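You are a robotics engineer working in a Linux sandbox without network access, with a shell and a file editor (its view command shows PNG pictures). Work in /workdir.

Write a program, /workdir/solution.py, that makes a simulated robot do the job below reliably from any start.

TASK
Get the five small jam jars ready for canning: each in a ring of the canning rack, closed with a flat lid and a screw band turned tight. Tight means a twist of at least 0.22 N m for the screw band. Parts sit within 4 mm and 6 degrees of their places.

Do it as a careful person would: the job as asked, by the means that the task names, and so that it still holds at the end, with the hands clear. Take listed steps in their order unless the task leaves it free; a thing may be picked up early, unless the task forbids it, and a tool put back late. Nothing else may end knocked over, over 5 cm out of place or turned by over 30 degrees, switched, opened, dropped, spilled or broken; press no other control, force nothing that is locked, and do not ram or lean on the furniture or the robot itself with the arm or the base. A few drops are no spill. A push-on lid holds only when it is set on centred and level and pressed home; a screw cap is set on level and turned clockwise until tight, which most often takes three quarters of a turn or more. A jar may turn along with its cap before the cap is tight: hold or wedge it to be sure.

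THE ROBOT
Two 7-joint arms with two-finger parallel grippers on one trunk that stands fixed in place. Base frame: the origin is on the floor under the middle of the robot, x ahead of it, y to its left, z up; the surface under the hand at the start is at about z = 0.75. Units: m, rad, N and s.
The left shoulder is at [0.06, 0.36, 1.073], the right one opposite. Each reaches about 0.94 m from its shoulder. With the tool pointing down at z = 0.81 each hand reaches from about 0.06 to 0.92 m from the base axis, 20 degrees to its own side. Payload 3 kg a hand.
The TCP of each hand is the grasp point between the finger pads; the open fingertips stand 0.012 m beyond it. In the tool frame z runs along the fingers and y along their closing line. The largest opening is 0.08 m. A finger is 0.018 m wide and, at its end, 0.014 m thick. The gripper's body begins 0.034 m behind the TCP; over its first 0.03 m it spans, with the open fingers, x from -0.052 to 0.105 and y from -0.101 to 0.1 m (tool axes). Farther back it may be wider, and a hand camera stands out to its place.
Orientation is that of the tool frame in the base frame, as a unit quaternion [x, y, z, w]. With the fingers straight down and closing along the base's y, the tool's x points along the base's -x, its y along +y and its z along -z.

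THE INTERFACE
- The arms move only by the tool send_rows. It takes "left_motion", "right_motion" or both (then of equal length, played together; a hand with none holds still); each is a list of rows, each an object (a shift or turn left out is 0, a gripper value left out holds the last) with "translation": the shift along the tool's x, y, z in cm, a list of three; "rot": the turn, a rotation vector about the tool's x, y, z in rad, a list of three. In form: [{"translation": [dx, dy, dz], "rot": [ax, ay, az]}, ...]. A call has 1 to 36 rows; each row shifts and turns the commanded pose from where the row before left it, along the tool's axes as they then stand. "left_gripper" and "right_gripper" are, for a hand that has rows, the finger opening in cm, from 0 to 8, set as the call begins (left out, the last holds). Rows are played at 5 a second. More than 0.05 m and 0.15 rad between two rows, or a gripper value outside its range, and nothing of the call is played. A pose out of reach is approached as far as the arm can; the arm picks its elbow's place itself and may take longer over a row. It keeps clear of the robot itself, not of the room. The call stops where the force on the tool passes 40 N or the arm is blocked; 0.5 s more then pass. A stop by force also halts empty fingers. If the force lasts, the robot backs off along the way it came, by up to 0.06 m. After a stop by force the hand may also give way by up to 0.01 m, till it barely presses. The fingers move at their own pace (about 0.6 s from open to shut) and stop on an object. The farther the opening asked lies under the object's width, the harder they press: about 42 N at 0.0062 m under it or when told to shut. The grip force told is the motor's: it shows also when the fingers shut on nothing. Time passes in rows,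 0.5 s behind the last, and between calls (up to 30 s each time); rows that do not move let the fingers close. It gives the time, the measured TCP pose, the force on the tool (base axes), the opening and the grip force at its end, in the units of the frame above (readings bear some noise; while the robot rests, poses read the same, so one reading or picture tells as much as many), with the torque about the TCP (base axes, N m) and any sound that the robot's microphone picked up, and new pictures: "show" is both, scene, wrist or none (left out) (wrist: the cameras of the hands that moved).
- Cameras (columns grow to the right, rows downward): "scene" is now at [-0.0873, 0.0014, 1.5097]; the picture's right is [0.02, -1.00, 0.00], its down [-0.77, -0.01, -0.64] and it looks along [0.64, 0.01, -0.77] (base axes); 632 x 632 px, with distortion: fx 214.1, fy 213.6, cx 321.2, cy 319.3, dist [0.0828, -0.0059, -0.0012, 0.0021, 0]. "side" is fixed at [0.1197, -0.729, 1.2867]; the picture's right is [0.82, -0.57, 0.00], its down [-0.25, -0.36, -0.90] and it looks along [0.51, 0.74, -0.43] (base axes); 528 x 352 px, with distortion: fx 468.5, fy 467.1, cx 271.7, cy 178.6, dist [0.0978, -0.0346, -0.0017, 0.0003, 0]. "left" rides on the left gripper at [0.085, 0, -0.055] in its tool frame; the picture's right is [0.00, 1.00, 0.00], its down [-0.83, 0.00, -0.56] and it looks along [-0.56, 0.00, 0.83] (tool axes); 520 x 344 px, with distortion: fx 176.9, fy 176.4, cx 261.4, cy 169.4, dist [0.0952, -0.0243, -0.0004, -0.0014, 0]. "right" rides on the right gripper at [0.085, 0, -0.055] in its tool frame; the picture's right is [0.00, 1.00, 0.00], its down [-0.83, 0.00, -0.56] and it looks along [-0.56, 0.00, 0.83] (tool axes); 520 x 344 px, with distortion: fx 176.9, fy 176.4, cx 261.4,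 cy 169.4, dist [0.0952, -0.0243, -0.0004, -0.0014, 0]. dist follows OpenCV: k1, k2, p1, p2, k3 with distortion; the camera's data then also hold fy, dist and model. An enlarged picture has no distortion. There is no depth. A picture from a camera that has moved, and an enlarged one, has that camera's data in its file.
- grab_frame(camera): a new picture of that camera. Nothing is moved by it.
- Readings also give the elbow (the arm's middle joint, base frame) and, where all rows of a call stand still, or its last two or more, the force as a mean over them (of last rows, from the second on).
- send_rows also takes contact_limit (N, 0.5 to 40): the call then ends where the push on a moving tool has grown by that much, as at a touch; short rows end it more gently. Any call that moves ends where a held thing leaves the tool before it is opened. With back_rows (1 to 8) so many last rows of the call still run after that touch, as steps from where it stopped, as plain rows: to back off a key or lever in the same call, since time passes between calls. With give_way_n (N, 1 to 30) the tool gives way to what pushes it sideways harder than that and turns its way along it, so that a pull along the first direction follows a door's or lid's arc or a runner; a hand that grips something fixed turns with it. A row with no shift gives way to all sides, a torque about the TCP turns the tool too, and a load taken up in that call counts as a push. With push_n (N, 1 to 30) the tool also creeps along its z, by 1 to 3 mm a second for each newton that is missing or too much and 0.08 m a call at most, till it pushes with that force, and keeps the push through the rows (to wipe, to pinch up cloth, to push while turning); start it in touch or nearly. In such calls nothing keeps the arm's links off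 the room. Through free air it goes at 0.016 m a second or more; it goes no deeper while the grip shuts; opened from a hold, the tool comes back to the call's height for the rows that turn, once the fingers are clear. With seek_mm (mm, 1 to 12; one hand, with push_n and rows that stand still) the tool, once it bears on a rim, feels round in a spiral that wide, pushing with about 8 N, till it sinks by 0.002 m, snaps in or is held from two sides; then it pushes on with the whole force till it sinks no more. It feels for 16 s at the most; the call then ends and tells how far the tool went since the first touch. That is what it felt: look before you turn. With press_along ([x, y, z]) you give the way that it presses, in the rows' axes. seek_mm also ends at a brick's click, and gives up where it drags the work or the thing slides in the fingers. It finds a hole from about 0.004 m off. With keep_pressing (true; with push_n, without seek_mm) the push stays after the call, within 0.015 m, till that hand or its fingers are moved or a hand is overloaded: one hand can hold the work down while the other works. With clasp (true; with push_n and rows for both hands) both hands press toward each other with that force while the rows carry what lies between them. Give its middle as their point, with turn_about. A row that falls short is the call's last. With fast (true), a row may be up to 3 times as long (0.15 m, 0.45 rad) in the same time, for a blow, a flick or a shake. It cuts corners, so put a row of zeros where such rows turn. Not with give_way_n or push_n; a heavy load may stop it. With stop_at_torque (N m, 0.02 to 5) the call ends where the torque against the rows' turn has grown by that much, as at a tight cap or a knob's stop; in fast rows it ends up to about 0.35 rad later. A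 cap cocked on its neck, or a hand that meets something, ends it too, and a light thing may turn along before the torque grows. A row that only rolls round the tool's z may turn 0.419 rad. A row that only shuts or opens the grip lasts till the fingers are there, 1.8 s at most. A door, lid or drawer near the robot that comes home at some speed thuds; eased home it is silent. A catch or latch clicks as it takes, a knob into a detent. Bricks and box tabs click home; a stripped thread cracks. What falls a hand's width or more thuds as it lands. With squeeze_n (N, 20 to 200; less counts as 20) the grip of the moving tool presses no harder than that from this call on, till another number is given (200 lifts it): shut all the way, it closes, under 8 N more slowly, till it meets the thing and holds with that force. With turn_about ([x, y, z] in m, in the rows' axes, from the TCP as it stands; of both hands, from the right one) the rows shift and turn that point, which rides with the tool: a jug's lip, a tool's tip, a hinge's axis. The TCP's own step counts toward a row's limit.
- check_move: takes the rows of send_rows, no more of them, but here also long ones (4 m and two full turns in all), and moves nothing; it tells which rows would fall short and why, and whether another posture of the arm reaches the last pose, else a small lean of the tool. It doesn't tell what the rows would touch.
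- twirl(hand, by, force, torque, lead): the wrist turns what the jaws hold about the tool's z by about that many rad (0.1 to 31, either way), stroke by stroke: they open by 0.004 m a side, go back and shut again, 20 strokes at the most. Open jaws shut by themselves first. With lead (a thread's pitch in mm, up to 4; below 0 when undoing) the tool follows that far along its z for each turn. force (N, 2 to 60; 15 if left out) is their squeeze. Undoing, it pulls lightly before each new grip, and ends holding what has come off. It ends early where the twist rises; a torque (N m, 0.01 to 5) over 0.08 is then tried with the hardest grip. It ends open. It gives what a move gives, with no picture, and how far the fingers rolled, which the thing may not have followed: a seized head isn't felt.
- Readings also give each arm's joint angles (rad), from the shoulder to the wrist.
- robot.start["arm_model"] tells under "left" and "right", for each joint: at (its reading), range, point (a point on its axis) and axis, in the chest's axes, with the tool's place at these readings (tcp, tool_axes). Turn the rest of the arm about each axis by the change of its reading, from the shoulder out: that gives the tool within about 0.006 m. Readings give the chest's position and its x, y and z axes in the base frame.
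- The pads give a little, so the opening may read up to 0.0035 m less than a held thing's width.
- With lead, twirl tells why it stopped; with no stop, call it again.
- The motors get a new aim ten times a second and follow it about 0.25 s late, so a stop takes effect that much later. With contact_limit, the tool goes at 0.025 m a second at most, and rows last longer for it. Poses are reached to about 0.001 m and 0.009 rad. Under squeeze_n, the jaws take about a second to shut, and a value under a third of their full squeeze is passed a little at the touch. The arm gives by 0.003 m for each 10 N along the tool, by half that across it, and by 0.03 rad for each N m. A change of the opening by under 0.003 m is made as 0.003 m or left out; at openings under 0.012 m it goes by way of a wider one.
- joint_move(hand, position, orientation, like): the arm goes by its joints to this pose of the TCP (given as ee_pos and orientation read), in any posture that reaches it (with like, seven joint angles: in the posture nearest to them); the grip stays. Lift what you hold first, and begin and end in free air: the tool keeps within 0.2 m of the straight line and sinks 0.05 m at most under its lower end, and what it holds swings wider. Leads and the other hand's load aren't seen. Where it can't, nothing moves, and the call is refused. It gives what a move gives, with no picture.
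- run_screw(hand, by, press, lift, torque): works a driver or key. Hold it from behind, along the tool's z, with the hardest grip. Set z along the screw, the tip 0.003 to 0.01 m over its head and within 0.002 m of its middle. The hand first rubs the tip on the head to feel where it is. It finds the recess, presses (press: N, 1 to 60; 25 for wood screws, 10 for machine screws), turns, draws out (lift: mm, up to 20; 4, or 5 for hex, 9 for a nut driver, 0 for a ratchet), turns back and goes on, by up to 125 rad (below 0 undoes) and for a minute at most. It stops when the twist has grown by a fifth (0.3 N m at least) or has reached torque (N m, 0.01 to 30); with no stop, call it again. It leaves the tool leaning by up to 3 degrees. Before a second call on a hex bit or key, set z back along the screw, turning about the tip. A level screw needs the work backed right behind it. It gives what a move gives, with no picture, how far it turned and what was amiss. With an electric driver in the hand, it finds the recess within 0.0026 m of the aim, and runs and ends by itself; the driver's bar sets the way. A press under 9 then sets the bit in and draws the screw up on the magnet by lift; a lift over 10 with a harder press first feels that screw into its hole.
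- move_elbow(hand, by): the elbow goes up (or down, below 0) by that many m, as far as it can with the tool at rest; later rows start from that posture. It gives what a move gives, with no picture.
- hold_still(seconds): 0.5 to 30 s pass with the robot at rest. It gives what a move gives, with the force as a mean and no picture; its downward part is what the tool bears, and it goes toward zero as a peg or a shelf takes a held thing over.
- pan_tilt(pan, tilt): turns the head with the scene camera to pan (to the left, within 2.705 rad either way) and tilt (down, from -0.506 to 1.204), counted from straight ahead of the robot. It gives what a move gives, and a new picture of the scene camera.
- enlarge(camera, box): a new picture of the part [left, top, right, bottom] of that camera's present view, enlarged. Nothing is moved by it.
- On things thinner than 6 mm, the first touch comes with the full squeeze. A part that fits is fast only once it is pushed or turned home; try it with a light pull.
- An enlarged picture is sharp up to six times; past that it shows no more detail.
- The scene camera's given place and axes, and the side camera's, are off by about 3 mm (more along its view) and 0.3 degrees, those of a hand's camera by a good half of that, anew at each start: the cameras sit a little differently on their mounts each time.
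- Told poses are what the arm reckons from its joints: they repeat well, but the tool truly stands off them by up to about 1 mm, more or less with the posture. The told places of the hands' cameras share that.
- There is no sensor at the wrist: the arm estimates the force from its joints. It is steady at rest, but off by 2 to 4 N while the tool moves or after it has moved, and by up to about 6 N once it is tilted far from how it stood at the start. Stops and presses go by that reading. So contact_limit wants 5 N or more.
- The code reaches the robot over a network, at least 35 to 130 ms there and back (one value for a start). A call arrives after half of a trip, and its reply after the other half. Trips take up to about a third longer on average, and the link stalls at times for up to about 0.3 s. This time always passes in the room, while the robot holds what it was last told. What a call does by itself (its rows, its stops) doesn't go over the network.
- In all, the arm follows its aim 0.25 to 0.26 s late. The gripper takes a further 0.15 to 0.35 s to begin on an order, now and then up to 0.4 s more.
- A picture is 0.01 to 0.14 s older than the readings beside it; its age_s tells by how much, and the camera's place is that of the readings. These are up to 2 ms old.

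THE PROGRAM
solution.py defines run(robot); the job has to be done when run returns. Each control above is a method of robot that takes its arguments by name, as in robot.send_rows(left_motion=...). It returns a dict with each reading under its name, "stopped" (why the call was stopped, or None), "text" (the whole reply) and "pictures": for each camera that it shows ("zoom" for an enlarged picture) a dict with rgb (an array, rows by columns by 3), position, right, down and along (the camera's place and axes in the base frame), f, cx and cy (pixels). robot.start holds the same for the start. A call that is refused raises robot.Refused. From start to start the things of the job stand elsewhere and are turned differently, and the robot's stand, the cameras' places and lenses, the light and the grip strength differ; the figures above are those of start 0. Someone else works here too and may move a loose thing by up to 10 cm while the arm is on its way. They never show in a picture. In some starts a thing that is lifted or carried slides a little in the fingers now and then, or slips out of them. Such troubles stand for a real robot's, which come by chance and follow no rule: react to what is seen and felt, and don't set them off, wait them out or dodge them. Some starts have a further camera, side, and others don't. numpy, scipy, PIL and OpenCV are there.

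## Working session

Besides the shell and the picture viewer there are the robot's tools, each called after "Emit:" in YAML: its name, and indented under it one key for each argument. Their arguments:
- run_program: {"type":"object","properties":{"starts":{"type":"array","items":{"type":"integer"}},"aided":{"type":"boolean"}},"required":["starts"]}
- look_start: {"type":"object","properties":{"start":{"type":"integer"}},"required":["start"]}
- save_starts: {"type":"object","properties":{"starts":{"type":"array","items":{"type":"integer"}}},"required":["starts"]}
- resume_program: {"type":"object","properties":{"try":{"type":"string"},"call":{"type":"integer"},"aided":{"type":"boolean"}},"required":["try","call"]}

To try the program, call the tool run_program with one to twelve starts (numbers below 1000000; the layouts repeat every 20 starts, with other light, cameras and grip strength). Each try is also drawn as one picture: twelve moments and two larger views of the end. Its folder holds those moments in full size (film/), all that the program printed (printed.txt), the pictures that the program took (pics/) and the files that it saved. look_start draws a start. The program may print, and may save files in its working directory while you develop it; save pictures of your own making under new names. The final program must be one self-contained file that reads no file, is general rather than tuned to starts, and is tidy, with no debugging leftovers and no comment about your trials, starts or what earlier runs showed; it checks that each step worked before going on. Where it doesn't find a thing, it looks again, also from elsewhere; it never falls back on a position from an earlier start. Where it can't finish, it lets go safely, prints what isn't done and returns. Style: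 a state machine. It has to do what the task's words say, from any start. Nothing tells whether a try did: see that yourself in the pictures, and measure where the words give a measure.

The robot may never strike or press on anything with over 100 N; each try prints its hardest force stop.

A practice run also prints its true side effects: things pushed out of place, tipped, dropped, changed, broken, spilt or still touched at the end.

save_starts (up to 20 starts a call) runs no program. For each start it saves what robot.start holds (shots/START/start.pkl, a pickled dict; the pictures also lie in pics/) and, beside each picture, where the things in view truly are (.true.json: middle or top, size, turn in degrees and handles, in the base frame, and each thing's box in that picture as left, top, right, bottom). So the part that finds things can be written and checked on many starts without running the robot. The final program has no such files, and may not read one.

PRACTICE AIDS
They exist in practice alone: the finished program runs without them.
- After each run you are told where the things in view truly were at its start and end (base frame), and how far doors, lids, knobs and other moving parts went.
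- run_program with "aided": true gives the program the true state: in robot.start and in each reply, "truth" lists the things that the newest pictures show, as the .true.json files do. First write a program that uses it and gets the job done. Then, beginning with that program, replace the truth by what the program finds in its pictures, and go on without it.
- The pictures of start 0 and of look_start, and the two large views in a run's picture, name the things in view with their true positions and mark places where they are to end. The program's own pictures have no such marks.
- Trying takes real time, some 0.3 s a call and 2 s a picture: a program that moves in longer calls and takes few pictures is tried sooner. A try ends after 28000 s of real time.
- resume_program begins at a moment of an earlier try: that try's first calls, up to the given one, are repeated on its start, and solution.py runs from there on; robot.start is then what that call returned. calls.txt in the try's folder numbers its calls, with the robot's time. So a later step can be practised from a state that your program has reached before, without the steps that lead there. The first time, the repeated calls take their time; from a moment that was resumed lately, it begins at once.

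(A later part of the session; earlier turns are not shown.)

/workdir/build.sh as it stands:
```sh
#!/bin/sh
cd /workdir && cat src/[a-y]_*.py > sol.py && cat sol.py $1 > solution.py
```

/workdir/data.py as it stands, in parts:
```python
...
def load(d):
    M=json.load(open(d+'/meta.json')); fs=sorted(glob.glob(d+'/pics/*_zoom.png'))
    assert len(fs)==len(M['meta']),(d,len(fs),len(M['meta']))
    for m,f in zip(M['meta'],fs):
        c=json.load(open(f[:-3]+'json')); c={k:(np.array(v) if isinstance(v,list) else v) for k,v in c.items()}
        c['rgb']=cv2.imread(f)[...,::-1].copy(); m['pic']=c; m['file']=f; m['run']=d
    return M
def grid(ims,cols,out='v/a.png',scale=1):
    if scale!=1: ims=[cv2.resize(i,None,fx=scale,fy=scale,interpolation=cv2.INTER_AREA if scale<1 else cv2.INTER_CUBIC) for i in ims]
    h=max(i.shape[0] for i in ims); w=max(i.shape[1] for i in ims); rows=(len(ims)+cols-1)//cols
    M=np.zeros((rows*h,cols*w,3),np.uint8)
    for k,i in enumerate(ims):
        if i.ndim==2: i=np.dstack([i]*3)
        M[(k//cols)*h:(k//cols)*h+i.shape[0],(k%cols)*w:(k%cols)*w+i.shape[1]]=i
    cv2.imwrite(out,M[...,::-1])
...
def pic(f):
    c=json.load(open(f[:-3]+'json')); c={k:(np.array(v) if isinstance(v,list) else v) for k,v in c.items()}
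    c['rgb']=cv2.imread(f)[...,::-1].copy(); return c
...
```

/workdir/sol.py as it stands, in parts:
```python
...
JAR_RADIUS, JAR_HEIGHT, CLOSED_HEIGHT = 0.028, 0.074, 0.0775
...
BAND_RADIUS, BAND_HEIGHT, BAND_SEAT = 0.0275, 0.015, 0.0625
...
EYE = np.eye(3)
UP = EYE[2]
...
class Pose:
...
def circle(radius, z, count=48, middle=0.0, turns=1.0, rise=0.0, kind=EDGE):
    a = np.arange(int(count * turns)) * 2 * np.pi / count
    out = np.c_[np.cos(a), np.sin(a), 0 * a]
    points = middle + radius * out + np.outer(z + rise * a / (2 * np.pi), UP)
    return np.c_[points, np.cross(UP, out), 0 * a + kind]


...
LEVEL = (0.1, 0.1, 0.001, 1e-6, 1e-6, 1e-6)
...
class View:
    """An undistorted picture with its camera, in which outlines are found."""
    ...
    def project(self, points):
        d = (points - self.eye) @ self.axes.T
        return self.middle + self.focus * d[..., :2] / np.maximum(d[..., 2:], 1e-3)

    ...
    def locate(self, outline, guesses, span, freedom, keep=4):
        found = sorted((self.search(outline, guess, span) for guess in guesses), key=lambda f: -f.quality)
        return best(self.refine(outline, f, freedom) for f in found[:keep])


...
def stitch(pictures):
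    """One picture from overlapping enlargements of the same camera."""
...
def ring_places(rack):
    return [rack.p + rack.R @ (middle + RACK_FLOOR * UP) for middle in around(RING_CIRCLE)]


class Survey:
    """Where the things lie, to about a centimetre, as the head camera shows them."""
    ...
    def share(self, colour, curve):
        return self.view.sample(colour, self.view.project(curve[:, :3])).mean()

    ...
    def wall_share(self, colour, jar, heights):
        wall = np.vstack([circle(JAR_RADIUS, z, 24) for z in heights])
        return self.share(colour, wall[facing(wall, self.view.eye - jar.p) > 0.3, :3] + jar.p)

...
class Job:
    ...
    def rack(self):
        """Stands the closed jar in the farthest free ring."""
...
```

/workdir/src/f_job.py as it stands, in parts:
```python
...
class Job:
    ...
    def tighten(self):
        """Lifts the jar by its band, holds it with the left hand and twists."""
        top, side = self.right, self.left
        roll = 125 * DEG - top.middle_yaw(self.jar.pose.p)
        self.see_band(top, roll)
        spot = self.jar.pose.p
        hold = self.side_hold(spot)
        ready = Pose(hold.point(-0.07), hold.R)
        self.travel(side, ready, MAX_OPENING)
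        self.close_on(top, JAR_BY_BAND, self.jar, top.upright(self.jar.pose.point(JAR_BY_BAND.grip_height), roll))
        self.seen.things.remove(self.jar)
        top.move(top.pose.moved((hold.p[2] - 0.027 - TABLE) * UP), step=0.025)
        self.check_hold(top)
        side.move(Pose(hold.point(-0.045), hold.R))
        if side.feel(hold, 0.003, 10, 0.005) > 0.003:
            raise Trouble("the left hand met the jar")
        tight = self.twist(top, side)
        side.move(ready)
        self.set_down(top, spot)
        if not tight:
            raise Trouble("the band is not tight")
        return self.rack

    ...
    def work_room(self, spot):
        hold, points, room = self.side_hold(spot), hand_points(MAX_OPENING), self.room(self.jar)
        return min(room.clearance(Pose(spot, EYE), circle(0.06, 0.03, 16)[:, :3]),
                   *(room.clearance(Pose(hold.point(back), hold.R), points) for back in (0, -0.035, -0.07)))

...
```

Emit:
run_program:
  starts: [65,60,61]
  aided: true

```text
start 65: the program ran to its end; ended at 360 s after 190 calls; force stops 2, the hardest at 40 N; side effects: none; picture: runs/012_start65/film.png
truly, at the start (base frame, m): canning rack middle [0.693, 0.004, 0.774], turned -89.0 degrees; small jam jar middle [0.775, 0.172, 0.799], turned 1.0 degrees; flat lid middle [0.538, -0.09, 0.781], turned -89.0 degrees; small jam jar middle [0.756, 0.276, 0.799], turned 161.0 degrees; flat lid middle [0.539, -0.165, 0.781], turned -89.0 degrees; small jam jar middle [0.51, 0.265, 0.799], turned 22.0 degrees; flat lid middle [0.54, -0.24, 0.781], turned -89.0 degrees; small jam jar middle [0.624, 0.17, 0.799], turned 154.0 degrees; flat lid middle [0.541, -0.315, 0.781], turned -89.0 degrees; small jam jar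 middle [0.632, 0.385, 0.799], turned -147.0 degrees; flat lid middle [0.542, -0.39, 0.781], turned -89.0 degrees; screw band middle [0.771, -0.185, 0.769], turned -89.0 degrees; screw band middle [0.785, -0.288, 0.769], turned 97.0 degrees; screw band middle [0.644, -0.465, 0.757], turned 154.0 degrees; screw band middle [0.646, -0.201, 0.769], turned 32.0 degrees; screw band middle [0.696, -0.375, 0.769], turned -8.0 degrees
truly, at the end (base frame, m): canning rack middle [0.693, 0.004, 0.774], turned -89.0 degrees; small jam jar middle [0.775, 0.172, 0.799], turned 1.0 degrees; flat lid middle [0.42, -0.1, 0.824], turned -110.0 degrees; small jam jar middle [0.756, 0.276, 0.799], turned 161.0 degrees; flat lid middle [0.539, -0.165, 0.781], turned -89.0 degrees; small jam jar middle [0.51, 0.265, 0.799], turned 22.0 degrees; flat lid middle [0.54, -0.24, 0.781], turned -89.0 degrees; small jam jar middle [0.42, -0.1, 0.787], turned 99.0 degrees; flat lid middle [0.541, -0.315, 0.781], turned -89.0 degrees; small jam jar middle [0.632, 0.385, 0.799], turned -147.0 degrees; flat lid middle [0.542, -0.39, 0.781], turned -89.0 degrees; screw band middle [0.771, -0.185, 0.769], turned -89.0 degrees; screw band middle [0.785, -0.288, 0.769], turned 97.0 degrees; screw band middle [0.644, -0.465, 0.757], turned 154.0 degrees; screw band middle [0.42, -0.1, 0.82], turned 116.0 degrees; screw band middle [0.696, -0.375, 0.769], turned -8.0 degrees

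start 60: the program ran to its end; ended at 364 s after 196 calls; force stops 1, the hardest at 40 N; side effects: none; picture: runs/012_start60/film.png
truly, at the start (base frame, m): canning rack middle [0.707, 0.088, 0.774], turned -92.0 degrees; small jam jar middle [0.788, 0.277, 0.799], turned 178.0 degrees; flat lid middle [0.547, 0.001, 0.781], turned -92.0 degrees; small jam jar middle [0.645, 0.357, 0.799], turned -65.0 degrees; flat lid middle [0.545, -0.074, 0.781], turned -92.0 degrees; small jam jar middle [0.764, 0.551, 0.777], turned 177.0 degrees; flat lid middle [0.542, -0.149, 0.781], turned -92.0 degrees; small jam jar middle [0.684, 0.266, 0.799], turned 35.0 degrees; flat lid middle [0.54, -0.224, 0.781], turned -92.0 degrees; small jam jar middle [0.542, 0.152, 0.799], turned -96.0 degrees; flat lid middle [0.538, -0.299, 0.781], turned -92.0 degrees; screw band middle [0.776, -0.104, 0.769], turned -92.0 degrees; screw band middle [0.752, -0.225, 0.769], turned -2.0 degrees; screw band middle [0.637, -0.352, 0.766], turned 73.0 degrees; screw band middle [0.619, -0.129, 0.769], turned -158.0 degrees; screw band middle [0.737, -0.341, 0.769], turned -113.0 degrees
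truly, at the end (base frame, m): canning rack middle [0.707, 0.088, 0.774], turned -92.0 degrees; small jam jar middle [0.788, 0.277, 0.799], turned 178.0 degrees; flat lid middle [0.418, -0.04, 0.824], turned 15.0 degrees; small jam jar middle [0.645, 0.357, 0.799], turned -65.0 degrees; flat lid middle [0.545, -0.074, 0.781], turned -92.0 degrees; small jam jar middle [0.764, 0.551, 0.777], turned 177.0 degrees; flat lid middle [0.542, -0.149, 0.781], turned -92.0 degrees; small jam jar middle [0.684, 0.266, 0.799], turned 35.0 degrees; flat lid middle [0.54, -0.224, 0.781], turned -92.0 degrees; small jam jar middle [0.418, -0.04, 0.787], turned -24.0 degrees; flat lid middle [0.538, -0.299, 0.781], turned -92.0 degrees; screw band middle [0.776, -0.104, 0.769], turned -92.0 degrees; screw band middle [0.752, -0.225, 0.769], turned -2.0 degrees; screw band middle [0.637, -0.352, 0.766], turned 73.0 degrees; screw band middle [0.418, -0.04, 0.82], turned 65.0 degrees; screw band middle [0.737, -0.341, 0.769], turned -113.0 degrees

start 61: the program ran to its end; ended at 374 s after 191 calls; force stops 3, the hardest at 40 N; side effects: none; picture: runs/012_start61/film.png
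truly, at the start (base frame, m): canning rack middle [0.705, 0.086, 0.774], turned -90.0 degrees; small jam jar middle [0.766, 0.266, 0.799], turned -115.0 degrees; flat lid middle [0.548, -0.005, 0.781], turned -90.0 degrees; small jam jar middle [0.572, 0.435, 0.799], turned -174.0 degrees; flat lid middle [0.547, -0.08, 0.781], turned -90.0 degrees; small jam jar middle [0.698, 0.468, 0.799], turned -93.0 degrees; flat lid middle [0.547, -0.155, 0.781], turned -90.0 degrees; small jam jar middle [0.661, 0.251, 0.799], turned 23.0 degrees; flat lid middle [0.547, -0.23, 0.781], turned -90.0 degrees; small jam jar middle [0.449, 0.304, 0.778], turned 87.0 degrees; flat lid middle [0.546, -0.305, 0.781], turned -90.0 degrees; screw band middle [0.779, -0.104, 0.769], turned -90.0 degrees; screw band middle [0.806, -0.305, 0.769], turned -3.0 degrees; screw band middle [0.609, -0.406, 0.757], turned -52.0 degrees; screw band middle [0.695, -0.142, 0.769], turned -84.0 degrees; screw band middle [0.71, -0.409, 0.757], turned -60.0 degrees
truly, at the end (base frame, m): canning rack middle [0.705, 0.086, 0.774], turned -90.0 degrees; small jam jar middle [0.766, 0.266, 0.799], turned -115.0 degrees; flat lid middle [0.427, -0.039, 0.824], turned 140.0 degrees; small jam jar middle [0.572, 0.435, 0.799], turned -174.0 degrees; flat lid middle [0.547, -0.08, 0.781], turned -90.0 degrees; small jam jar middle [0.698, 0.468, 0.799], turned -93.0 degrees; flat lid middle [0.547, -0.155, 0.781], turned -90.0 degrees; small jam jar middle [0.661, 0.251, 0.799], turned 23.0 degrees; flat lid middle [0.547, -0.23, 0.781], turned -90.0 degrees; small jam jar middle [0.427, -0.038, 0.787], turned 85.0 degrees; flat lid middle [0.546, -0.305, 0.781], turned -90.0 degrees; screw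 band middle [0.779, -0.104, 0.769], turned -90.0 degrees; screw band middle [0.806, -0.305, 0.769], turned -3.0 degrees; screw band middle [0.427, -0.038, 0.82], turned -26.0 degrees; screw band middle [0.695, -0.142, 0.769], turned -84.0 degrees; screw band middle [0.71, -0.409, 0.757], turned -60.0 degrees
```

```bash
cd /workdir; cat > lg.sh <<'E'
#!/bin/sh
# lg.sh RUN START [from-pattern] [n]: log lines
f=$(ls -d /workdir/runs/$1_start$2)/printed.txt
if [ -n "$3" ]; then grep -v '^$' $f | grep -m1 -A${4:-30} -- "$3" | cut -c1-${5:-210}; else grep -E '^(==|Trouble|Trace|end|All|Not)' $f | cut -c1-150 | awk '/^==/{printf "%s%s ",substr($2,1,5),$3;next}{print "\n  "$0}'; fi
E
chmod +x lg.sh; for s in 65 60 61; do ./lg.sh 012 $s; done; ./lg.sh 012 61 '== tighten' 24
```

```text
surve#0 fetch#6 put_l#21 seat_#29 check#35 put_b#37 screw#51 tight#71 
  Trouble: the fingers met something at the closed jar
let_g#80 surve#84 fetch#91 screw#91 tight#99 
  Trouble: the left hand did not get through: stopped in row 20 (left hand): the force on the tool passed its limit at 40 N (the readings are from after
let_g#104 surve#108 fetch#115 screw#115 tight#123 
  Trouble: the fingers met something at the closed jar
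let_g#131 surve#135 fetch#142 screw#142 tight#150 
  Trouble: the fingers met something at the closed jar
let_g#158 surve#162 fetch#169 screw#169 tight#177 
  Trouble: the left hand did not get through: stopped in row 21 (left hand): the force on the tool passed its limit at 40 N (the readings are from after
let_g#182 give_#186 
  Not done: 5 of the jars are not closed and in the rack.

  end 190 360.0 407
surve#0 fetch#6 put_l#21 seat_#27 check#32 put_b#34 screw#52 tight#73 
  Trouble: the fingers met something at the closed jar
let_g#82 surve#86 fetch#92 screw#92 tight#100 
  Trouble: the left hand did not get through: stopped in row 21 (left hand): the force on the tool passed its limit at 40 N (the readings are from after
let_g#105 surve#109 fetch#116 screw#116 tight#124 
  Trouble: the fingers met something at the closed jar
let_g#133 surve#137 fetch#144 screw#144 tight#152 
  Trouble: the fingers met something at the closed jar
let_g#161 surve#165 fetch#172 screw#172 tight#180 
  Trouble: the fingers met something at the closed jar
let_g#188 give_#192 
  Not done: 5 of the jars are not closed and in the rack.

  end 196 364.4 402
surve#0 fetch#6 put_l#25 seat_#31 check#39 put_b#41 screw#57 tight#77 
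  Trouble: the fingers met something at the closed jar
let_g#85 surve#89 fetch#95 screw#95 tight#103 
  Trouble: the fingers met something at the closed jar
let_g#111 surve#115 fetch#122 screw#122 tight#130 
  Trouble: the left hand did not get through: stopped in row 21 (left hand): the force on the tool passed its limit at 40 N (the readings are from after
let_g#135 surve#139 fetch#146 screw#146 tight#154 
  Trouble: the left hand did not get through: stopped in row 18 (right hand): the force on the tool passed its limit at 40 N (the readings are from afte
let_g#159 surve#163 fetch#170 screw#170 tight#178 
  Trouble: the left hand did not get through: stopped in row 21 (left hand): the force on the tool passed its limit at 40 N (the readings are from after
let_g#183 give_#187 
  Not done: 5 of the jars are not closed and in the rack.

  end 191 373.5 427
== tighten #77 t158
    #78 t158 r n1 gripper=6.6 p[415.8,-47.4,861.3] F[-0.7, 0.8, -0.5] w66.2 q7 -0.84 
    #79 t160 r n3  p[415.8,-47.7,861.8] F[-1.6, 1.0, 0.1] w66.2 q7 -1.62 
    #80 t160 r n1 gripper=6.6 p[417.3,-47.8,863.1] F[-1.9, 1.1, -0.8] w66.2 q7 -1.61 
  fit pic15 band_top q0.60 p[418.5,-45.6,813.8] tilt[-0.2  0.1] err [0.5,-0.6,1.3] truetilt 0
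    #82 t166 l n21 gripper=8.0 p[424.8,23.7,873.7] F[-1.2, -1.0, 1.6] w80.0 q7 -2.90 
    #83 t166 r n1 gripper=6.8 p[418.1,-45.5,849.1] F[-1.7, 1.3, 1.3] w66.2 q7 -1.66 
    #84 t168 r n6 contact_limit=7.0 p[418.7,-45.7,843.1] F[-1.7, 1.1, 0.8] w66.2 q7 -1.68 stopped in row 4 (right hand): TOUCH (hand on the other arm), as far along as the tool got
    #85 t169 r n5 contact_limit=7.0 p[418.1,-45.6,842.2] F[-0.6, 0.4, 1.2] w66.2 q7 -1.68 stopped in row 3 (right hand): TOUCH (hand on the other arm), as far along as the tool got
Trouble: the fingers met something at the closed jar
== let_go #85 t169
    #86 t170 l n1 gripper=8.0 p[425.6,25.5,869.4] F[-1.0, -3.0, -1.1] w80.0 q7 -2.88 
    #87 t171 l n3  p[429.4,75.,874.5] F[-0.5, -0.8, 1.6] w80.0 q7 -2.88 
    #88 t172 r n1 gripper=8.0 p[418.6,-45.9,842.] F[-0.5, 0.3, -0.4] w80.0 q7 -1.67 
    #89 t173 r n3  p[418.2,-45.6,891.8] F[-2.1, 1.4, -2.3] w80.0 q7 -1.54 
== survey #89 t173
    #90 t178 l n21  p[320.6,580.3,1000.2] F[0.8, 0.9, 0.1] w80.0 q7 -0.84 
    #91 joint_move left
    #92 t184 r n18  p[321.7,-580.9,999.1] F[0.0, 0.5, -1.1] w80.0 q7 -0.26 
  survey pic18 rack[707.7,83.8] q0.42 racked0 C:(42,-5 q39) O:(58,44 q77) (67,25 q72) (71,47 q72) (78,27 q68) B:(82,-31 q50) (79,-11 q39) (70,-15 q66) (72,-42 q68) l:(55,-31 q67) (55,-23 q77) (55,-16 q75) (55,-
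== fetch_jar #95 t184
== screw #95 t184
    #96 t196 r n31 gripper=6.6 p[423.6,-48.5,860.8] F[-1.7, 0.2, 0.6] w66.0 q7 -2.64 
  fit pic19 band_top q0.59 p[419.2,-44.7,814.] tilt[-0.2 -0.3] err [1.2,0.3,1.5] truetilt 0
    #98 t197 r n1 gripper=6.6 p[419.1,-44.1,851.7] F[-0.6, 0.1, 0.9] w66.0 q7 -2.60 
```

```bash
cd /workdir; sed -i 's/ready = Pose(hold.point(-0.07), hold.R)/ready = Pose(hold.point(-0.14), hold.R)/; s/for back in (0, -0.035, -0.07)/for back in np.linspace(0, -0.14, 5)/' src/f_job.py; ./build.sh dev.py; ./lg.sh 012 61 '== fetch' 52 190
```

```text
== fetch_jar #6 t7
  plan open jar left tilt0 roll44 cost0.16 stretch0.314
    #7 t15 l n9 gripper=7.4 p[449.9,299.5,893.8] F[1.7, 0.2, 0.4] w74.0 q7 -0.01 
  fit pic3 jar_mouth q0.21 p[423.1,308.4,763.2] tilt[-1.6 -4.9] err [-26.9,1.2,22.] truetilt 90
  fit pic3 jar_mouth q0.18 p[448.5,309.8,756.2] tilt[-20.3  -5.6] err [-13.6,2.2,12.6] truetilt 90
  fit pic3 jar_side q0.65 p[488.7,300.6,775.1] tilt[-57.2   2.7] err [2.7,-1.6,-2.9] truetilt 90
  plan open jar left tilt65 roll49 cost1.68 stretch0.263
    #9 t23 l n7 gripper=7.4 p[398.9,295.4,859.8] F[0.3, 0.0, 1.0] w74.0 q7 -1.29 
  fit pic4 jar_mouth q0.22 p[466.7,306.9,761.] tilt[-0.7  2.4] err [17.3,4.5,20.] truetilt 90
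  fit pic4 jar_mouth q0.35 p[432.7,290.3,758.9] tilt[14.5  0.6] err [-6.9,-13.3,16.7] truetilt 90
  fit pic4 jar_side q0.55 p[489.4,299.2,776.2] tilt[-57.2   2.9] err [3.5,-2.9,-1.8] truetilt 90
  plan open jar left tilt65 roll49 cost1.67 stretch0.263
    #11 t28 l n3 gripper=7.4 p[419.5,297.5,817.6] F[1.4, -0.3, 0.3] w74.0 q7 -1.32 
    #12 t31 l n11 contact_limit=7.0 p[439.5,302.,775.7] F[0.3, -0.6, -0.6] w74.0 q7 -1.35 
    #13 t33 l n1 gripper=0.0 p[439.2,301.4,775.7] F[-0.6, -0.4, -0.4] w55.2 q7 -1.36 
    #14 t34 l n3  p[438.9,301.4,800.3] F[-0.4, 0.5, -3.2] w55.2 q7 -1.34 
    #15 t38 l n17  p[411.,-49.6,850.1] F[0.2, 0.8, -0.7] w55.2 q7 0.22 
    #16 t42 l n18  p[409.8,-50.2,812.3] F[0.0, -0.2, -2.0] w55.2 q7 0.50 
    #17 t44 l n8 contact_limit=6.0 p[410.1,-50.9,797.3] F[-1.9, -2.2, -1.0] w55.2 q7 0.48 stopped in row 8 (left hand): TOUCH, as far along as the tool got
    #18 t46 l n1 gripper=7.4 p[410.2,-50.8,797.3] F[-1.5, -2.0, -0.5] w74.2 q7 0.48 
    #19 t47 l n3  p[409.4,-5.3,818.3] F[-0.3, -1.6, -1.2] w74.2 q7 0.45 
    #20 t51 l n18  p[319.4,579.5,1002.1] F[-0.6, -1.8, -0.7] w74.2 q7 0.06 
    #21 joint_move left
    #22 t62 r n25  p[408.9,-49.9,873.3] F[-1.2, 1.7, -1.9] w80.0 q7 -2.42 
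  fit pic5 jar_mouth q0.73 p[409.1,-48.1,750.] tilt[-0. -0.] err [-0.9,0.9,-0.] truetilt 0
    #24 t68 r n27  p[409.8,-47.9,874.9] F[0.3, 0.2, -0.4] w80.0 q7 0.64 
  fit pic6 jar_mouth q0.72 p[412.1,-51.1,751.5] tilt[-0.  0.] err [2.1,-2.1,1.5] truetilt 0
  calib right [-1.6,-1.4,-1.3]
== put_lid #25 t68
  plan lid right tilt0 roll-21 cost0.30 stretch0.523
    #26 t72 r n12 gripper=6.2 p[552.6,-8.,859.5] F[-0.2, 1.0, -1.1] w62.0 q7 -0.63 
  fit pic7 lid_top q0.52 p[548.1,-5.8,779.7] tilt[-0.4  0.1] err [0.,-0.8,0.7] truetilt 0
  plan lid right tilt0 roll-21 cost0.26 stretch0.521
    #28 t74 r n3 gripper=6.2 p[547.8,-5.3,812.1] F[-2.8, 0.6, 0.9] w62.0 q7 -0.66 
    #29 t75 r n6 contact_limit=7.0 p[548.4,-6.,790.9] F[-0.4, -0.4, -0.2] w62.0 q7 -0.68 
    #30 t77 r n1 gripper=0.0 p[548.3,-5.7,791.1] F[-0.3, -0.4, 0.0] w46.2 q7 -0.68 
    #31 t78 r n3  p[548.3,-5.3,816.] F[-1.2, 0.0, -1.4] w46.2 q7 -0.65 
== seat_lid #31 t78
    #32 t81 r n11  p[410.2,-50.5,884.5] F[-0.6, 0.6, 0.1] w46.2 q7 -0.49 
  fit pic8 lid_top q0.60 p[410.8,-50.6,873.4] tilt[-1.1  0.3] err [0.7,-0.6,0.4] truetilt 1
  inhand lid p[-0.2,-0.5,11.1] was[0.2,0.,12.1] tilt[0.2 0.8 0. ]
  fit pic8 jar_mouth q0.72 p[410.8,-49.5,749.8] tilt[0. 0.] err [0.8,-0.5,-0.2] truetilt 0
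    #34 t82 r n4  p[411.2,-49.1,838.3] F[-0.9, 0.1, -0.3] w46.2 q7 -0.61 
    #35 t83 r n1  p[410.2,-48.9,839.6] F[-1.4, 0.4, -0.8] w46.2 q7 -0.61 
    #36 t84 r n1  p[410.4,-50.3,839.4] F[-1.7, 1.0, -1.4] w46.2 q7 -0.61 
    #37 t85 r n1  p[410.2,-49.1,838.6] F[-1.9, 1.1, -0.9] w46.2 q7 -0.60 
    #38 t86 r n4  p[411.,-49.7,835.9] F[-1.3, 0.6, 3.2] w46.2 q7 -0.61 
    #39 t87 r n1 gripper=6.2 p[411.,-49.6,834.6] F[-1.5, 0.2, 0.6] w62.2 q7 -0.62 
== check_lid #39 t87
    #40 t88 r n1 gripper=6.2 p[410.7,-50.,873.4] F[-1.3, -0.4, -1.5] w62.2 q7 -0.51 
  fit pic9 lid_top q0.59 p[410.6,-50.,822.6] tilt[0.  0.2] err [-0.4,-1.,0.6] truetilt 0
== put_band #41 t88
  plan band right tilt0 roll-50 cost0.34 stretch0.476
```

Emit:
run_program:
  starts: [65,60,61]
  aided: true

```text
start 65: the program ran to its end; ended at 651 s after 354 calls; force stops 1, the hardest at 40 N; side effects: none; picture: runs/013_start65/film.png
truly, at the start (base frame, m): canning rack middle [0.693, 0.004, 0.774], turned -89.0 degrees; small jam jar middle [0.775, 0.172, 0.799], turned 1.0 degrees; flat lid middle [0.538, -0.09, 0.781], turned -89.0 degrees; small jam jar middle [0.756, 0.276, 0.799], turned 161.0 degrees; flat lid middle [0.539, -0.165, 0.781], turned -89.0 degrees; small jam jar middle [0.51, 0.265, 0.799], turned 22.0 degrees; flat lid middle [0.54, -0.24, 0.781], turned -89.0 degrees; small jam jar middle [0.624, 0.17, 0.799], turned 154.0 degrees; flat lid middle [0.541, -0.315, 0.781], turned -89.0 degrees; small jam jar middle [0.632, 0.385, 0.799], turned -147.0 degrees; flat lid middle [0.542, -0.39, 0.781], turned -89.0 degrees; screw band middle [0.771, -0.185, 0.769], turned -89.0 degrees; screw band middle [0.785, -0.288, 0.769], turned 97.0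 degrees; screw band middle [0.644, -0.465, 0.757], turned 154.0 degrees; screw band middle [0.646, -0.201, 0.769], turned 32.0 degrees; screw band middle [0.696, -0.375, 0.769], turned -8.0 degrees
truly, at the end (base frame, m): canning rack middle [0.694, 0.004, 0.774], turned -89.0 degrees; small jam jar middle [0.717, -0.079, 0.808], turned 179.0 degrees; flat lid middle [0.807, 0.023, 0.829], turned 38.0 degrees; small jam jar middle [0.756, 0.276, 0.799], turned 161.0 degrees; flat lid middle [0.664, -0.031, 0.816], turned 117.0 degrees; small jam jar middle [0.68, 0.0, 0.803], turned 149.0 degrees; flat lid middle [0.716, -0.11, 0.827], turned 160.0 degrees; small jam jar middle [0.78, 0.01, 0.808], turned -112.0 degrees; flat lid middle [0.541, -0.315, 0.781], turned -89.0 degrees; small jam jar middle [0.632, 0.385, 0.799], turned -147.0 degrees; flat lid middle [0.542, -0.39, 0.781], turned -89.0 degrees; screw band middle [0.771, -0.185, 0.769], turned -89.0 degrees; screw band middle [0.785, -0.288, 0.769], turned 97.0 degrees; screw band middle [0.666, -0.028, 0.815], turned 157.0 degrees; screw band middle [0.805, 0.022, 0.827], turned -84.0 degrees; screw band middle [0.716, -0.107, 0.826], turned 7.0 degrees

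start 60: the program ran to its end; ended at 787 s after 419 calls; force stops 2, the hardest at 48 N; side effects: none; picture: runs/013_start60/film.png
truly, at the start (base frame, m): canning rack middle [0.707, 0.088, 0.774], turned -92.0 degrees; small jam jar middle [0.788, 0.277, 0.799], turned 178.0 degrees; flat lid middle [0.547, 0.001, 0.781], turned -92.0 degrees; small jam jar middle [0.645, 0.357, 0.799], turned -65.0 degrees; flat lid middle [0.545, -0.074, 0.781], turned -92.0 degrees; small jam jar middle [0.764, 0.551, 0.777], turned 177.0 degrees; flat lid middle [0.542, -0.149, 0.781], turned -92.0 degrees; small jam jar middle [0.684, 0.266, 0.799], turned 35.0 degrees; flat lid middle [0.54, -0.224, 0.781], turned -92.0 degrees; small jam jar middle [0.542, 0.152, 0.799], turned -96.0 degrees; flat lid middle [0.538, -0.299, 0.781], turned -92.0 degrees; screw band middle [0.776, -0.104, 0.769], turned -92.0 degrees; screw band middle [0.752, -0.225, 0.769], turned -2.0 degrees; screw band middle [0.637, -0.352, 0.766], turned 73.0 degrees; screw band middle [0.619, -0.129, 0.769], turned -158.0 degrees; screw band middle [0.737, -0.341, 0.769], turned -113.0 degrees
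truly, at the end (base frame, m): canning rack middle [0.707, 0.088, 0.774], turned -92.0 degrees; small jam jar middle [0.788, 0.277, 0.799], turned 178.0 degrees; flat lid middle [0.821, 0.105, 0.828], turned 101.0 degrees; small jam jar middle [0.723, 0.004, 0.809], turned -43.0 degrees; flat lid middle [0.518, 0.399, 0.79], turned 108.0 degrees; small jam jar middle [0.764, 0.551, 0.777], turned 177.0 degrees; flat lid middle [0.712, -0.024, 0.829], turned -19.0 degrees; small jam jar middle [0.553, 0.41, 0.789], turned -72.0 degrees; flat lid middle [0.54, -0.224, 0.781], turned -92.0 degrees; small jam jar middle [0.793, 0.091, 0.808], turned 67.0 degrees; flat lid middle [0.538, -0.299, 0.781], turned -92.0 degrees; screw band middle [0.713, -0.022, 0.827], turned 116.0 degrees; screw band middle [0.752, -0.225, 0.769], turned -2.0 degrees; screw band middle [0.521, 0.4, 0.789], turned 108.0 degrees; screw band middle [0.818, 0.104, 0.826], turned 131.0 degrees; screw band middle [0.737, -0.341, 0.769], turned -113.0 degrees

start 61: the program ran to its end; ended at 1150 s after 640 calls; force stops 0; side effects: none; picture: runs/013_start61/film.png
truly, at the start (base frame, m): canning rack middle [0.705, 0.086, 0.774], turned -90.0 degrees; small jam jar middle [0.766, 0.266, 0.799], turned -115.0 degrees; flat lid middle [0.548, -0.005, 0.781], turned -90.0 degrees; small jam jar middle [0.572, 0.435, 0.799], turned -174.0 degrees; flat lid middle [0.547, -0.08, 0.781], turned -90.0 degrees; small jam jar middle [0.698, 0.468, 0.799], turned -93.0 degrees; flat lid middle [0.547, -0.155, 0.781], turned -90.0 degrees; small jam jar middle [0.661, 0.251, 0.799], turned 23.0 degrees; flat lid middle [0.547, -0.23, 0.781], turned -90.0 degrees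; small jam jar middle [0.449, 0.304, 0.778], turned 87.0 degrees; flat lid middle [0.546, -0.305, 0.781], turned -90.0 degrees; screw band middle [0.779, -0.104, 0.769], turned -90.0 degrees; screw band middle [0.806, -0.305, 0.769], turned -3.0 degrees; screw band middle [0.609, -0.406, 0.757], turned -52.0 degrees; screw band middle [0.695, -0.142, 0.769], turned -84.0 degrees; screw band middle [0.71, -0.409, 0.757], turned -60.0 degrees
truly, at the end (base frame, m): canning rack middle [0.705, 0.086, 0.774], turned -90.0 degrees; small jam jar middle [0.647, 0.13, 0.803], turned -33.0 degrees; flat lid middle [0.778, 0.086, 0.84], turned -157.0 degrees; small jam jar middle [0.728, 0.015, 0.803], turned -132.0 degrees; flat lid middle [0.728, 0.158, 0.84], turned 39.0 degrees; small jam jar middle [0.646, 0.043, 0.803], turned -35.0 degrees; flat lid middle [0.729, 0.016, 0.84], turned 30.0 degrees; small jam jar middle [0.728, 0.157, 0.803], turned 100.0 degrees; flat lid middle [0.647, 0.13, 0.84], turned 52.0 degrees; small jam jar middle [0.778, 0.086, 0.803], turned 155.0 degrees; flat lid middle [0.645, 0.043, 0.84], turned 62.0 degrees; screw band middle [0.728, 0.015, 0.836], turned 144.0 degrees; screw band middle [0.646, 0.043, 0.836], turned -83.0 degrees; screw band middle [0.778, 0.086, 0.836], turned 38.0 degrees; screw band middle [0.728, 0.157, 0.836], turned 165.0 degrees; screw band middle [0.647, 0.13, 0.836], turned -154.0 degrees
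```

```bash
cd /workdir; for s in 65 60 61; do ./lg.sh 013 $s; done; ./lg.sh 013 65 '== tighten' 62 200
```

```text
surve#0 fetch#6 put_l#21 seat_#27 check#32 put_b#34 screw#49 tight#69 rack#91 surve#112 fetch#116 put_l#127 seat_#133 check#138 put_b#140 screw#154 tight#174 rack#198 
  Trouble: the closed jar has moved in the fingers
let_g#209 surve#214 fetch#219 
  Trouble: the open jar is not where it was
let_g#221 surve#225 fetch#230 
  Trouble: the open jar is not where it was
let_g#232 surve#236 fetch#241 put_l#252 seat_#259 check#264 put_b#266 screw#280 tight#300 rack#323 
  Trouble: the left hand did not get through: stopped in row 20 (left hand): the force on the tool passed its limit at 40 N (the readings are from after
let_g#335 surve#340 fetch#346 
  Trouble: the open jar is not where it was
let_g#348 give_#352 
  Not done: 5 of the jars are not closed and in the rack.

  end 354 651.5 907
surve#0 fetch#6 put_l#21 seat_#27 check#32 put_b#34 screw#50 tight#71 rack#93 surve#116 fetch#121 
  Trouble: the fingers met something at the open jar
let_g#128 surve#132 fetch#137 put_l#149 seat_#157 check#162 put_b#164 put_b#178 screw#193 tight#213 rack#243 
  Trouble: the left hand did not get through: stopped in row 21 (left hand): the force on the tool passed its limit at 40 N (the readings are from after
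let_g#254 surve#259 fetch#265 put_l#277 seat_#283 check#288 put_b#290 screw#303 tight#313 rack#371 
  Trouble: the left hand did not get through: stopped in row 22 (left hand): the force on the tool passed its limit at 48 N (the readings are from after
let_g#382 surve#387 fetch#393 
  Trouble: the open jar is not where it was
let_g#395 surve#399 fetch#404 
  Trouble: the open jar does not show the same twice
let_g#412 give_#416 
  Not done: 5 of the jars are not closed and in the rack.

  end 419 786.8 1118
surve#0 fetch#6 put_l#26 seat_#32 check#38 put_b#40 screw#59 tight#79 rack#101 surve#122 fetch#127 screw#138 tight#146 rack#174 surve#191 fetch#196 put_l#208 seat_#216 check#221 put_b#223 screw#236 tight#257 rack#286 surve#301 fetch#306 
  Trouble: the fingers did not shut on the open jar
let_g#311 surve#315 fetch#320 put_l#331 seat_#337 check#342 put_b#344 screw#357 tight#377 rack#405 surve#422 fetch#427 put_l#439 seat_#445 check#453 put_b#455 screw#469 tight#489 rack#511 surve#526 fetch#531 put_l#543 seat_#550 check#555 put_b#557 screw#575 tight#595 rack#617 surve#635 
  All five jars stand closed in the rack.

  end 640 1149.9 1597
== tighten #69 t136
    #70 t137 r n1 gripper=6.6 p[413.4,-141.2,862.3] F[-1.0, 0.3, 1.9] w66.2 q7 -0.31 
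    #71 t139 r n4  p[413.3,-140.4,863.4] F[-0.4, 1.2, 1.0] w66.2 q7 -1.67 
    #72 t139 r n1 gripper=6.6 p[413.2,-140.4,861.8] F[-1.1, -0.4, 0.2] w66.2 q7 -1.69 
  fit pic13 band_top q0.66 p[413.3,-140.1,813.8] tilt[0.1 0. ] err [0.3,-0.1,1.3] truetilt 0
    #74 t145 l n20 gripper=8.0 p[425.5,-1.5,880.1] F[-1.0, -4.5, -0.5] w80.0 q7 -2.90 
    #75 t146 r n1 gripper=6.8 p[413.6,-140.4,849.7] F[-1.5, -1.6, 0.5] w66.2 q7 -1.79 
    #76 t148 r n6 contact_limit=7.0 p[413.4,-140.5,825.9] F[-0.4, -0.2, 0.6] w66.2 q7 -1.92 
    #77 t150 r n1 gripper=0.0 p[413.2,-140.4,826.] F[-1.6, 1.8, -2.0] w54.1 q7 -1.92 
    #78 t151 r n5  p[413.2,-140.2,917.] F[-0.3, -1.0, -3.7] w54.1 q7 -1.46 
    #79 t153 l n4  p[416.9,-95.3,872.4] F[-1.2, -5.5, -0.6] w80.0 q7 -2.91 
    #80 t156 l n11 contact_limit=10.0 p[412.9,-140.3,868.3] F[-2.5, -2.7, 1.0] w80.0 q7 -2.92 
    #81 still Tl0.48 Tr-0.06 Fr[-0.7, -1.9, -2.9] w54.1 g35.0
    #82 t159 l n1 gripper=0.0 p[412.8,-140.6,868.1] F[-4.2, -2.7, -0.5] w54.7 q7 -2.93 
    #83 t159 r n1  p[413.5,-139.8,917.] F[2.3, -2.5, -2.0] w54.1 q7 -1.44 
    #84 still Tl-0.24 Tr0.49 Fr[1.0, -0.8, -0.1] w54.1 g34.7
    #85 t162 l n1 gripper=8.0 p[413.4,-140.5,867.9] F[-2.3, -2.0, 0.1] w79.8 q7 -2.92 
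    #86 still Tl0.43 Tr-0.02 Fr[0.1, 0.0, -2.3] w54.1 g35.0
    #87 t164 l n5  p[425.7,-0.9,880.6] F[-1.8, -3.2, -1.4] w79.8 q7 -2.90 
  plan closed jar right tilt-0 roll43 cost0.57 stretch0.331
    #88 t166 r n6  p[413.3,-140.3,837.9] F[0.0, 0.8, -0.8] w54.1 q7 -1.78 
    #89 t168 r n7 contact_limit=6.0 p[413.,-140.7,826.3] F[-0.6, -1.1, -1.4] w54.1 q7 -1.83 stopped in row 6 (right hand): TOUCH, as far along as the tool got
    #90 t169 r n1 gripper=6.8 p[413.2,-140.5,826.4] F[0.1, -1.2, 0.4] w68.1 q7 -1.83 
    #91 t170 r n3  p[413.1,-140.1,876.8] F[-0.7, -0.7, -0.4] w68.1 q7 -1.52 
== rack #91 t170
  plan closed jar left tilt-8 roll42 cost0.88 stretch0.678
    #92 t174 r n17  p[320.4,-581.3,999.4] F[0.3, -0.8, 0.2] w68.1 q7 -0.23 
    #93 joint_move right
    #94 t180 l n21  p[412.5,-140.6,874.1] F[0.7, -2.5, 2.6] w79.8 q7 -2.29 
  fit pic14 closed q0.63 p[413.2,-142.5,750.7] tilt[ 0. -0.] err [0.2,-2.5,0.7] truetilt 0
    #96 t186 l n27  p[414.5,-141.8,874.] F[0.2, -1.4, 0.9] w79.8 q7 0.60 
  fit pic15 closed q0.54 p[411.,-139.8,750.3] tilt[-0. -0.] err [-2.,0.2,0.3] truetilt 0
  calib left [1.3,1.2,-0.5]
    #98 t189 l n9 gripper=8.0 p[657.9,17.9,949.1] F[-0.5, -1.8, 1.8] w79.8 q7 -0.15 
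  fit pic16 rack_plate q0.66 p[693.1,2.3,761.4] tilt[-0.  0.] err [0.1,-1.7,-0.6] truetilt 0
  plan closed jar left tilt-8 roll40 cost0.79 stretch0.500
    #100 t192 l n8 gripper=6.8 p[406.7,-131.4,897.1] F[0.8, -2.3, 1.9] w67.9 q7 -0.21 
  fit pic17 closed q0.63 p[412.1,-141.1,750.1] tilt[-0.1  0.1] err [-1.,-1.,0.1] truetilt 0
  plan closed jar left tilt-8 roll40 cost0.79 stretch0.499
    #102 t193 l n3 gripper=6.8 p[410.4,-137.8,849.4] F[2.3, -2.3, 1.8] w67.9 q7 -0.25 
    #103 t195 l n6 contact_limit=7.0 p[412.8,-141.6,825.4] F[0.0, -3.9, 2.1] w67.9 q7 -0.25 
    #104 t196 l n1  p[411.6,-141.5,826.5] F[0.0, -2.4, 0.2] w67.9 q7 -0.25 
    #105 t197 l n1 gripper=0.0 p[411.8,-140.5,826.5] F[-0.4, -0.7, 1.0] w54.1 q7 -0.25 
    #106 t198 l n3  p[411.6,-140.7,851.3] F[0.2, -1.8, -2.3] w54.1 q7 -0.25 
  plan closed jar left tilt-8 roll42 cost0.88 stretch0.677
    #107 t202 l n16  p[766.5,3.9,871.7] F[-0.3, -0.1, -2.2] w54.1 q7 -0.21 
  fit pic18 closed q0.61 p[765.9,2.9,794.5] tilt[-0.1  0.3] err [-1.2,-0.8,-1.5] truetilt 0
  inhand closed jar p[10.9,-0.9,76.4] was[9.9,0.,75.9] tilt[-0.1 -0.   0. ]
    #109 t203 l n1  p[767.7,4.,867.] F[-1.9, -2.2, -1.2] w54.1 q7 -0.21 
    #110 t206 l n9 contact_limit=7.0 p[768.4,4.,842.5] F[-1.7, -1.2, -1.1] w54.1 q7 -0.22 stopped in row 9 (left hand): TOUCH, as far along as the tool got
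    #111 t207 l n1 gripper=6.8 p[768.4,4.,842.7] F[-1.6, -1.4, 0.8] w68.1 q7 -0.22 
    #112 t207 l n1  p[762.9,7.5,881.4] F[-0.2, -1.5, -0.4] w68.1 q7 -0.22 
== survey #112 t207
    #113 t212 l n18  p[318.7,578.,999.5] F[0.1, -2.5, -0.1] w68.1 q7 -0.23 
  survey pic21 rack[692.9,-1.] q0.49 racked0 O:(51,26 q58) (63,38 q65) (77,17 q69) (75,27 q71) B:(78,-29 q43) (77,-19 q52) (65,-47 q68) (70,-38 q67) (86,0 q40) l:(54,-40 q71) (54,-17 q72) (54,-25 q77)
== fetch_jar #116 t212
  plan open jar left tilt0 roll48 cost0.19 stretch0.374
    #117 t219 l n10 gripper=7.4 p[506.4,261.5,903.5] F[0.3, -1.5, 1.5] w74.1 q7 0.03 
  fit pic22 jar_mouth q0.68 p[510.6,264.,759.1] tilt[-0.6  0.2] err [0.2,-0.9,-2.9] truetilt 0
  plan open jar left tilt0 roll47 cost0.19 stretch0.376
    #119 t221 l n3 gripper=7.4 p[510.2,264.6,857.8] F[-0.6, -1.5, 2.5] w74.1 q7 -0.09 
    #120 t223 l n11 contact_limit=7.0 p[510.,264.3,812.] F[-0.3, -1.6, 1.3] w74.1 q7 -0.24 
    #121 t225 l n1 gripper=0.0 p[510.,263.9,812.1] F[0.1, -3.8, 1.2] w54.7 q7 -0.24 
```

```bash
cd /workdir; for s in 65 60 61; do grep -E 'still|== tighten' runs/013_start$s/printed.txt | awk '/==/{printf "\n| ";next}{printf "%s/%s ",substr($3,3),substr($4,3); g=$NF} END{print g}' | cut -c1-330; done; grep -h -iE 'sound|heard' runs/013*/printed.txt | head; grep -h "survey pic" runs/013*/printed.txt | cut -c1-100
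```

```text
| 0.48/-0.06 -0.24/0.49 0.43/-0.02 
| 0.44/0.07 0.16/0.08 -0.43/0.68 0.26/-0.01 
| 0.29/-0.13 -0.26/0.48 0.06/-0.09 g35.1

| -0.05/-0.04 -0.63/0.48 -0.3/0.05 
| -0.26/-0.05 -0.57/0.33 -0.3/0.26 -0.14/0.2 -0.1/-0.06 -0.86/0.52 -0.26/0.01 
| -0.04/-0.04 -0.29/-0.04 -0.38/0.06 -0.34/0.12 -0.34/0.05 -0.28/0.12 -0.28/0.02 -0.18/0.01 -0.2/0.05 -0.16/-0.03 -0.23/0.1 -0.15/0.02 -0.14/-0.02 -0.19/0.09 -0.29/0.21 -0.33/0.22 -0.28/0.15 -0.45/0.25 -0.72/0.36 -0.4/0.03 g30.6

| -0.08/-0.01 -0.54/0.38 -0.07/-0.1 
| -0.16/-0.08 -0.47/0.24 -0.25/0.07 -0.45/0.27 -0.97/0.66 -0.13/-0.08 
| -0.16/-0.08 -0.58/0.39 -0.37/-0.03 -0.37/-0.03 -0.91/0.75 -0.04/-0.03 
| -0.13/-0.07 -0.39/0.32 -0.22/0.13 -0.33/0.25 -0.78/0.6 -0.13/-0.05 
| -0.09/-0.09 -0.45/0.27 -0.07/-0.08 
| 0.0/-0.1 -0.76/0.51 0.13/-0.1 g35.3
  survey pic2 rack[713.3,80.3] q0.50 racked0 O:(55,15 q69) (69,26 q76) (65,35 q65) (80,27 q78) (76,5
  survey pic22 rack[713.4,80.4] q0.43 racked0 O:(69,26 q76) (65,35 q65) (80,27 q77) (76,54 q0) (78,8
  survey pic27 rack[713.2,80.5] q0.43 racked0 O:(69,26 q75) (65,35 q63) (80,27 q77) (76,54 q0) (78,8
  survey pic45 rack[713.6,80.5] q0.43 racked0 O:(65,35 q63) (80,27 q78) (76,54 q0) (57,41 q0) (81,9 
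  survey pic58 rack[713.4,80.4] q0.39 racked0 O:(80,27 q77) (76,54 q0) (58,41 q0) (81,9 q0) (75,1 q0
  survey pic62 rack[713.6,80.5] q0.39 racked0 O:(80,27 q78) (76,54 q0) (57,41 q0) (81,9 q0) (75,1 q0
  survey pic2 rack[707.5,83.8] q0.43 racked0 O:(58,44 q75) (67,25 q71) (71,47 q73) (78,27 q67) (45,3
  survey pic23 rack[707.3,83.7] q0.42 racked0 C:(79,8 q36) O:(58,44 q74) (67,25 q70) (71,47 q73) (78
  survey pic32 rack[707.7,83.8] q0.42 racked1 O:(58,44 q75) (67,25 q71) (71,47 q74) (78,27 q67) B:(8
  survey pic48 rack[708.1,83.9] q0.37 racked2 O:(58,44 q75) (71,47 q72) (78,27 q67) B:(82,-31 q48) (
  survey pic52 rack[707.8,83.7] q0.36 racked2 O:(58,44 q74) (71,47 q73) (79,36 q70) B:(82,-31 q49) (
  survey pic67 rack[705.4,83.4] q0.34 racked3 O:(71,47 q72) (78,36 q70) B:(82,-31 q49) (72,-42 q70) 
  survey pic82 rack[708.6,83.9] q0.31 racked4 O:(71,47 q73) B:(82,-31 q48) l:(55,-31 q72)
  survey pic97 rack[706.5,83.6] q0.32 racked5
  survey pic2 rack[692.8,-0.9] q0.51 racked0 O:(51,26 q62) (63,38 q64) (62,17 q65) (77,17 q69) (75,2
  survey pic21 rack[692.9,-1.] q0.49 racked0 O:(51,26 q58) (63,38 q65) (77,17 q69) (75,27 q71) B:(78
  survey pic36 rack[692.9,-1.1] q0.41 racked0 O:(63,38 q64) (77,17 q69) (75,27 q71) (77,0 q0) (68,1 
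  survey pic40 rack[692.9,-1.1] q0.41 racked0 O:(63,38 q63) (77,17 q68) (75,27 q71) (77,0 q0) (68,1 
  survey pic44 rack[692.8,-1.] q0.40 racked0 O:(63,38 q64) (77,17 q67) (75,27 q71) (77,0 q0) (68,1 q
  survey pic58 rack[693.,-1.2] q0.35 racked0 O:(63,38 q65) (75,27 q72) (77,0 q0) (68,1 q0) (72,-7 q0
```

```bash
cd /workdir; cat > svs.py <<'E'
from sol import *
import data,glob,pickle,sys
def surveys(d):
    F=pickle.load(open(d+'/fits.pkl','rb')); fs=sorted(glob.glob(d+'/pics/*_zoom.png'),key=lambda f:int(f.split('/')[-1].split('_')[0]))
    for f in F:
        if f['name']=='survey': yield f['pic'],[data.pic(x) for x in fs[f['pic']-2:f['pic']+1]],f['truth']
def zoom(d,k):
    fs=sorted(glob.glob(d+'/pics/*_zoom.png'),key=lambda f:int(f.split('/')[-1].split('_')[0])); return data.pic(fs[k])
E
cat > t_a.py <<'E'
from svs import *
ims=[]
for d,ks in (('runs/013_start65',[21]),('runs/013_start60',[22]),('runs/013_start61',[23,97])):
  for k,P,T in surveys(d):
    if k in ks:
        s=Survey(View(stitch(P))); c=s.view.project(s.rack.p+0.04*UP).astype(int); box=np.s_[max(0,c[1]-130):c[1]+130,c[0]-150:c[0]+150]
        ims.append(np.vstack([s.view.rgb.clip(0,255).astype(np.uint8)[box],(np.dstack([s.gold,s.dark,s.steel])*255).astype(np.uint8)[box]]))
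        for place in ring_places(s.rack):
            jar = s.view.locate(closed_top, [Pose(place, EYE)], 0.005, LEVEL)
            print(d[-2:],k,(1000*(jar.p-place)).round(0),'q%.2f steel%.2f gold%.2f'%(jar.quality,s.share(s.steel, circle(0.016, CLOSED_HEIGHT, 16, jar.p)),s.wall_share(s.gold, jar, [BAND_SEAT + 0.008])))
data.grid(ims,4)
E
python t_a.py
```

```text
65 21 [ 0. -1. -0.] q0.28 steel0.73 gold0.48
65 21 [-4. -1. -0.] q0.10 steel0.19 gold0.00
65 21 [-5. -6. -0.] q0.09 steel0.80 gold0.00
65 21 [-6. -3.  0.] q0.12 steel0.84 gold0.00
65 21 [-7.  0. -0.] q0.12 steel0.24 gold0.00
60 22 [-0. -1. -0.] q0.38 steel0.58 gold0.62
60 22 [-5. -4.  0.] q0.12 steel0.08 gold0.00
60 22 [ 6.  4. -0.] q0.18 steel0.70 gold0.00
60 22 [-3.  2.  0.] q0.08 steel0.67 gold0.00
60 22 [ 4.  5. -0.] q0.13 steel0.06 gold0.00
61 23 [-1. -1. -0.] q0.28 steel0.73 gold0.38
61 23 [-1. -6.  0.] q0.10 steel0.23 gold0.00
61 23 [ 6.  6. -0.] q0.15 steel0.92 gold0.00
61 23 [-6.  2. -0.] q0.08 steel0.95 gold0.00
61 23 [ 2.  5. -0.] q0.09 steel0.21 gold0.00
61 97 [3. 2. 0.] q0.30 steel0.79 gold0.48
61 97 [ 3.  2. -0.] q0.33 steel0.82 gold0.42
61 97 [6. 0. 0.] q0.40 steel0.98 gold0.70
61 97 [5. 1. 0.] q0.38 steel0.98 gold0.62
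61 97 [ 4. -0. -0.] q0.38 steel0.84 gold0.43
```

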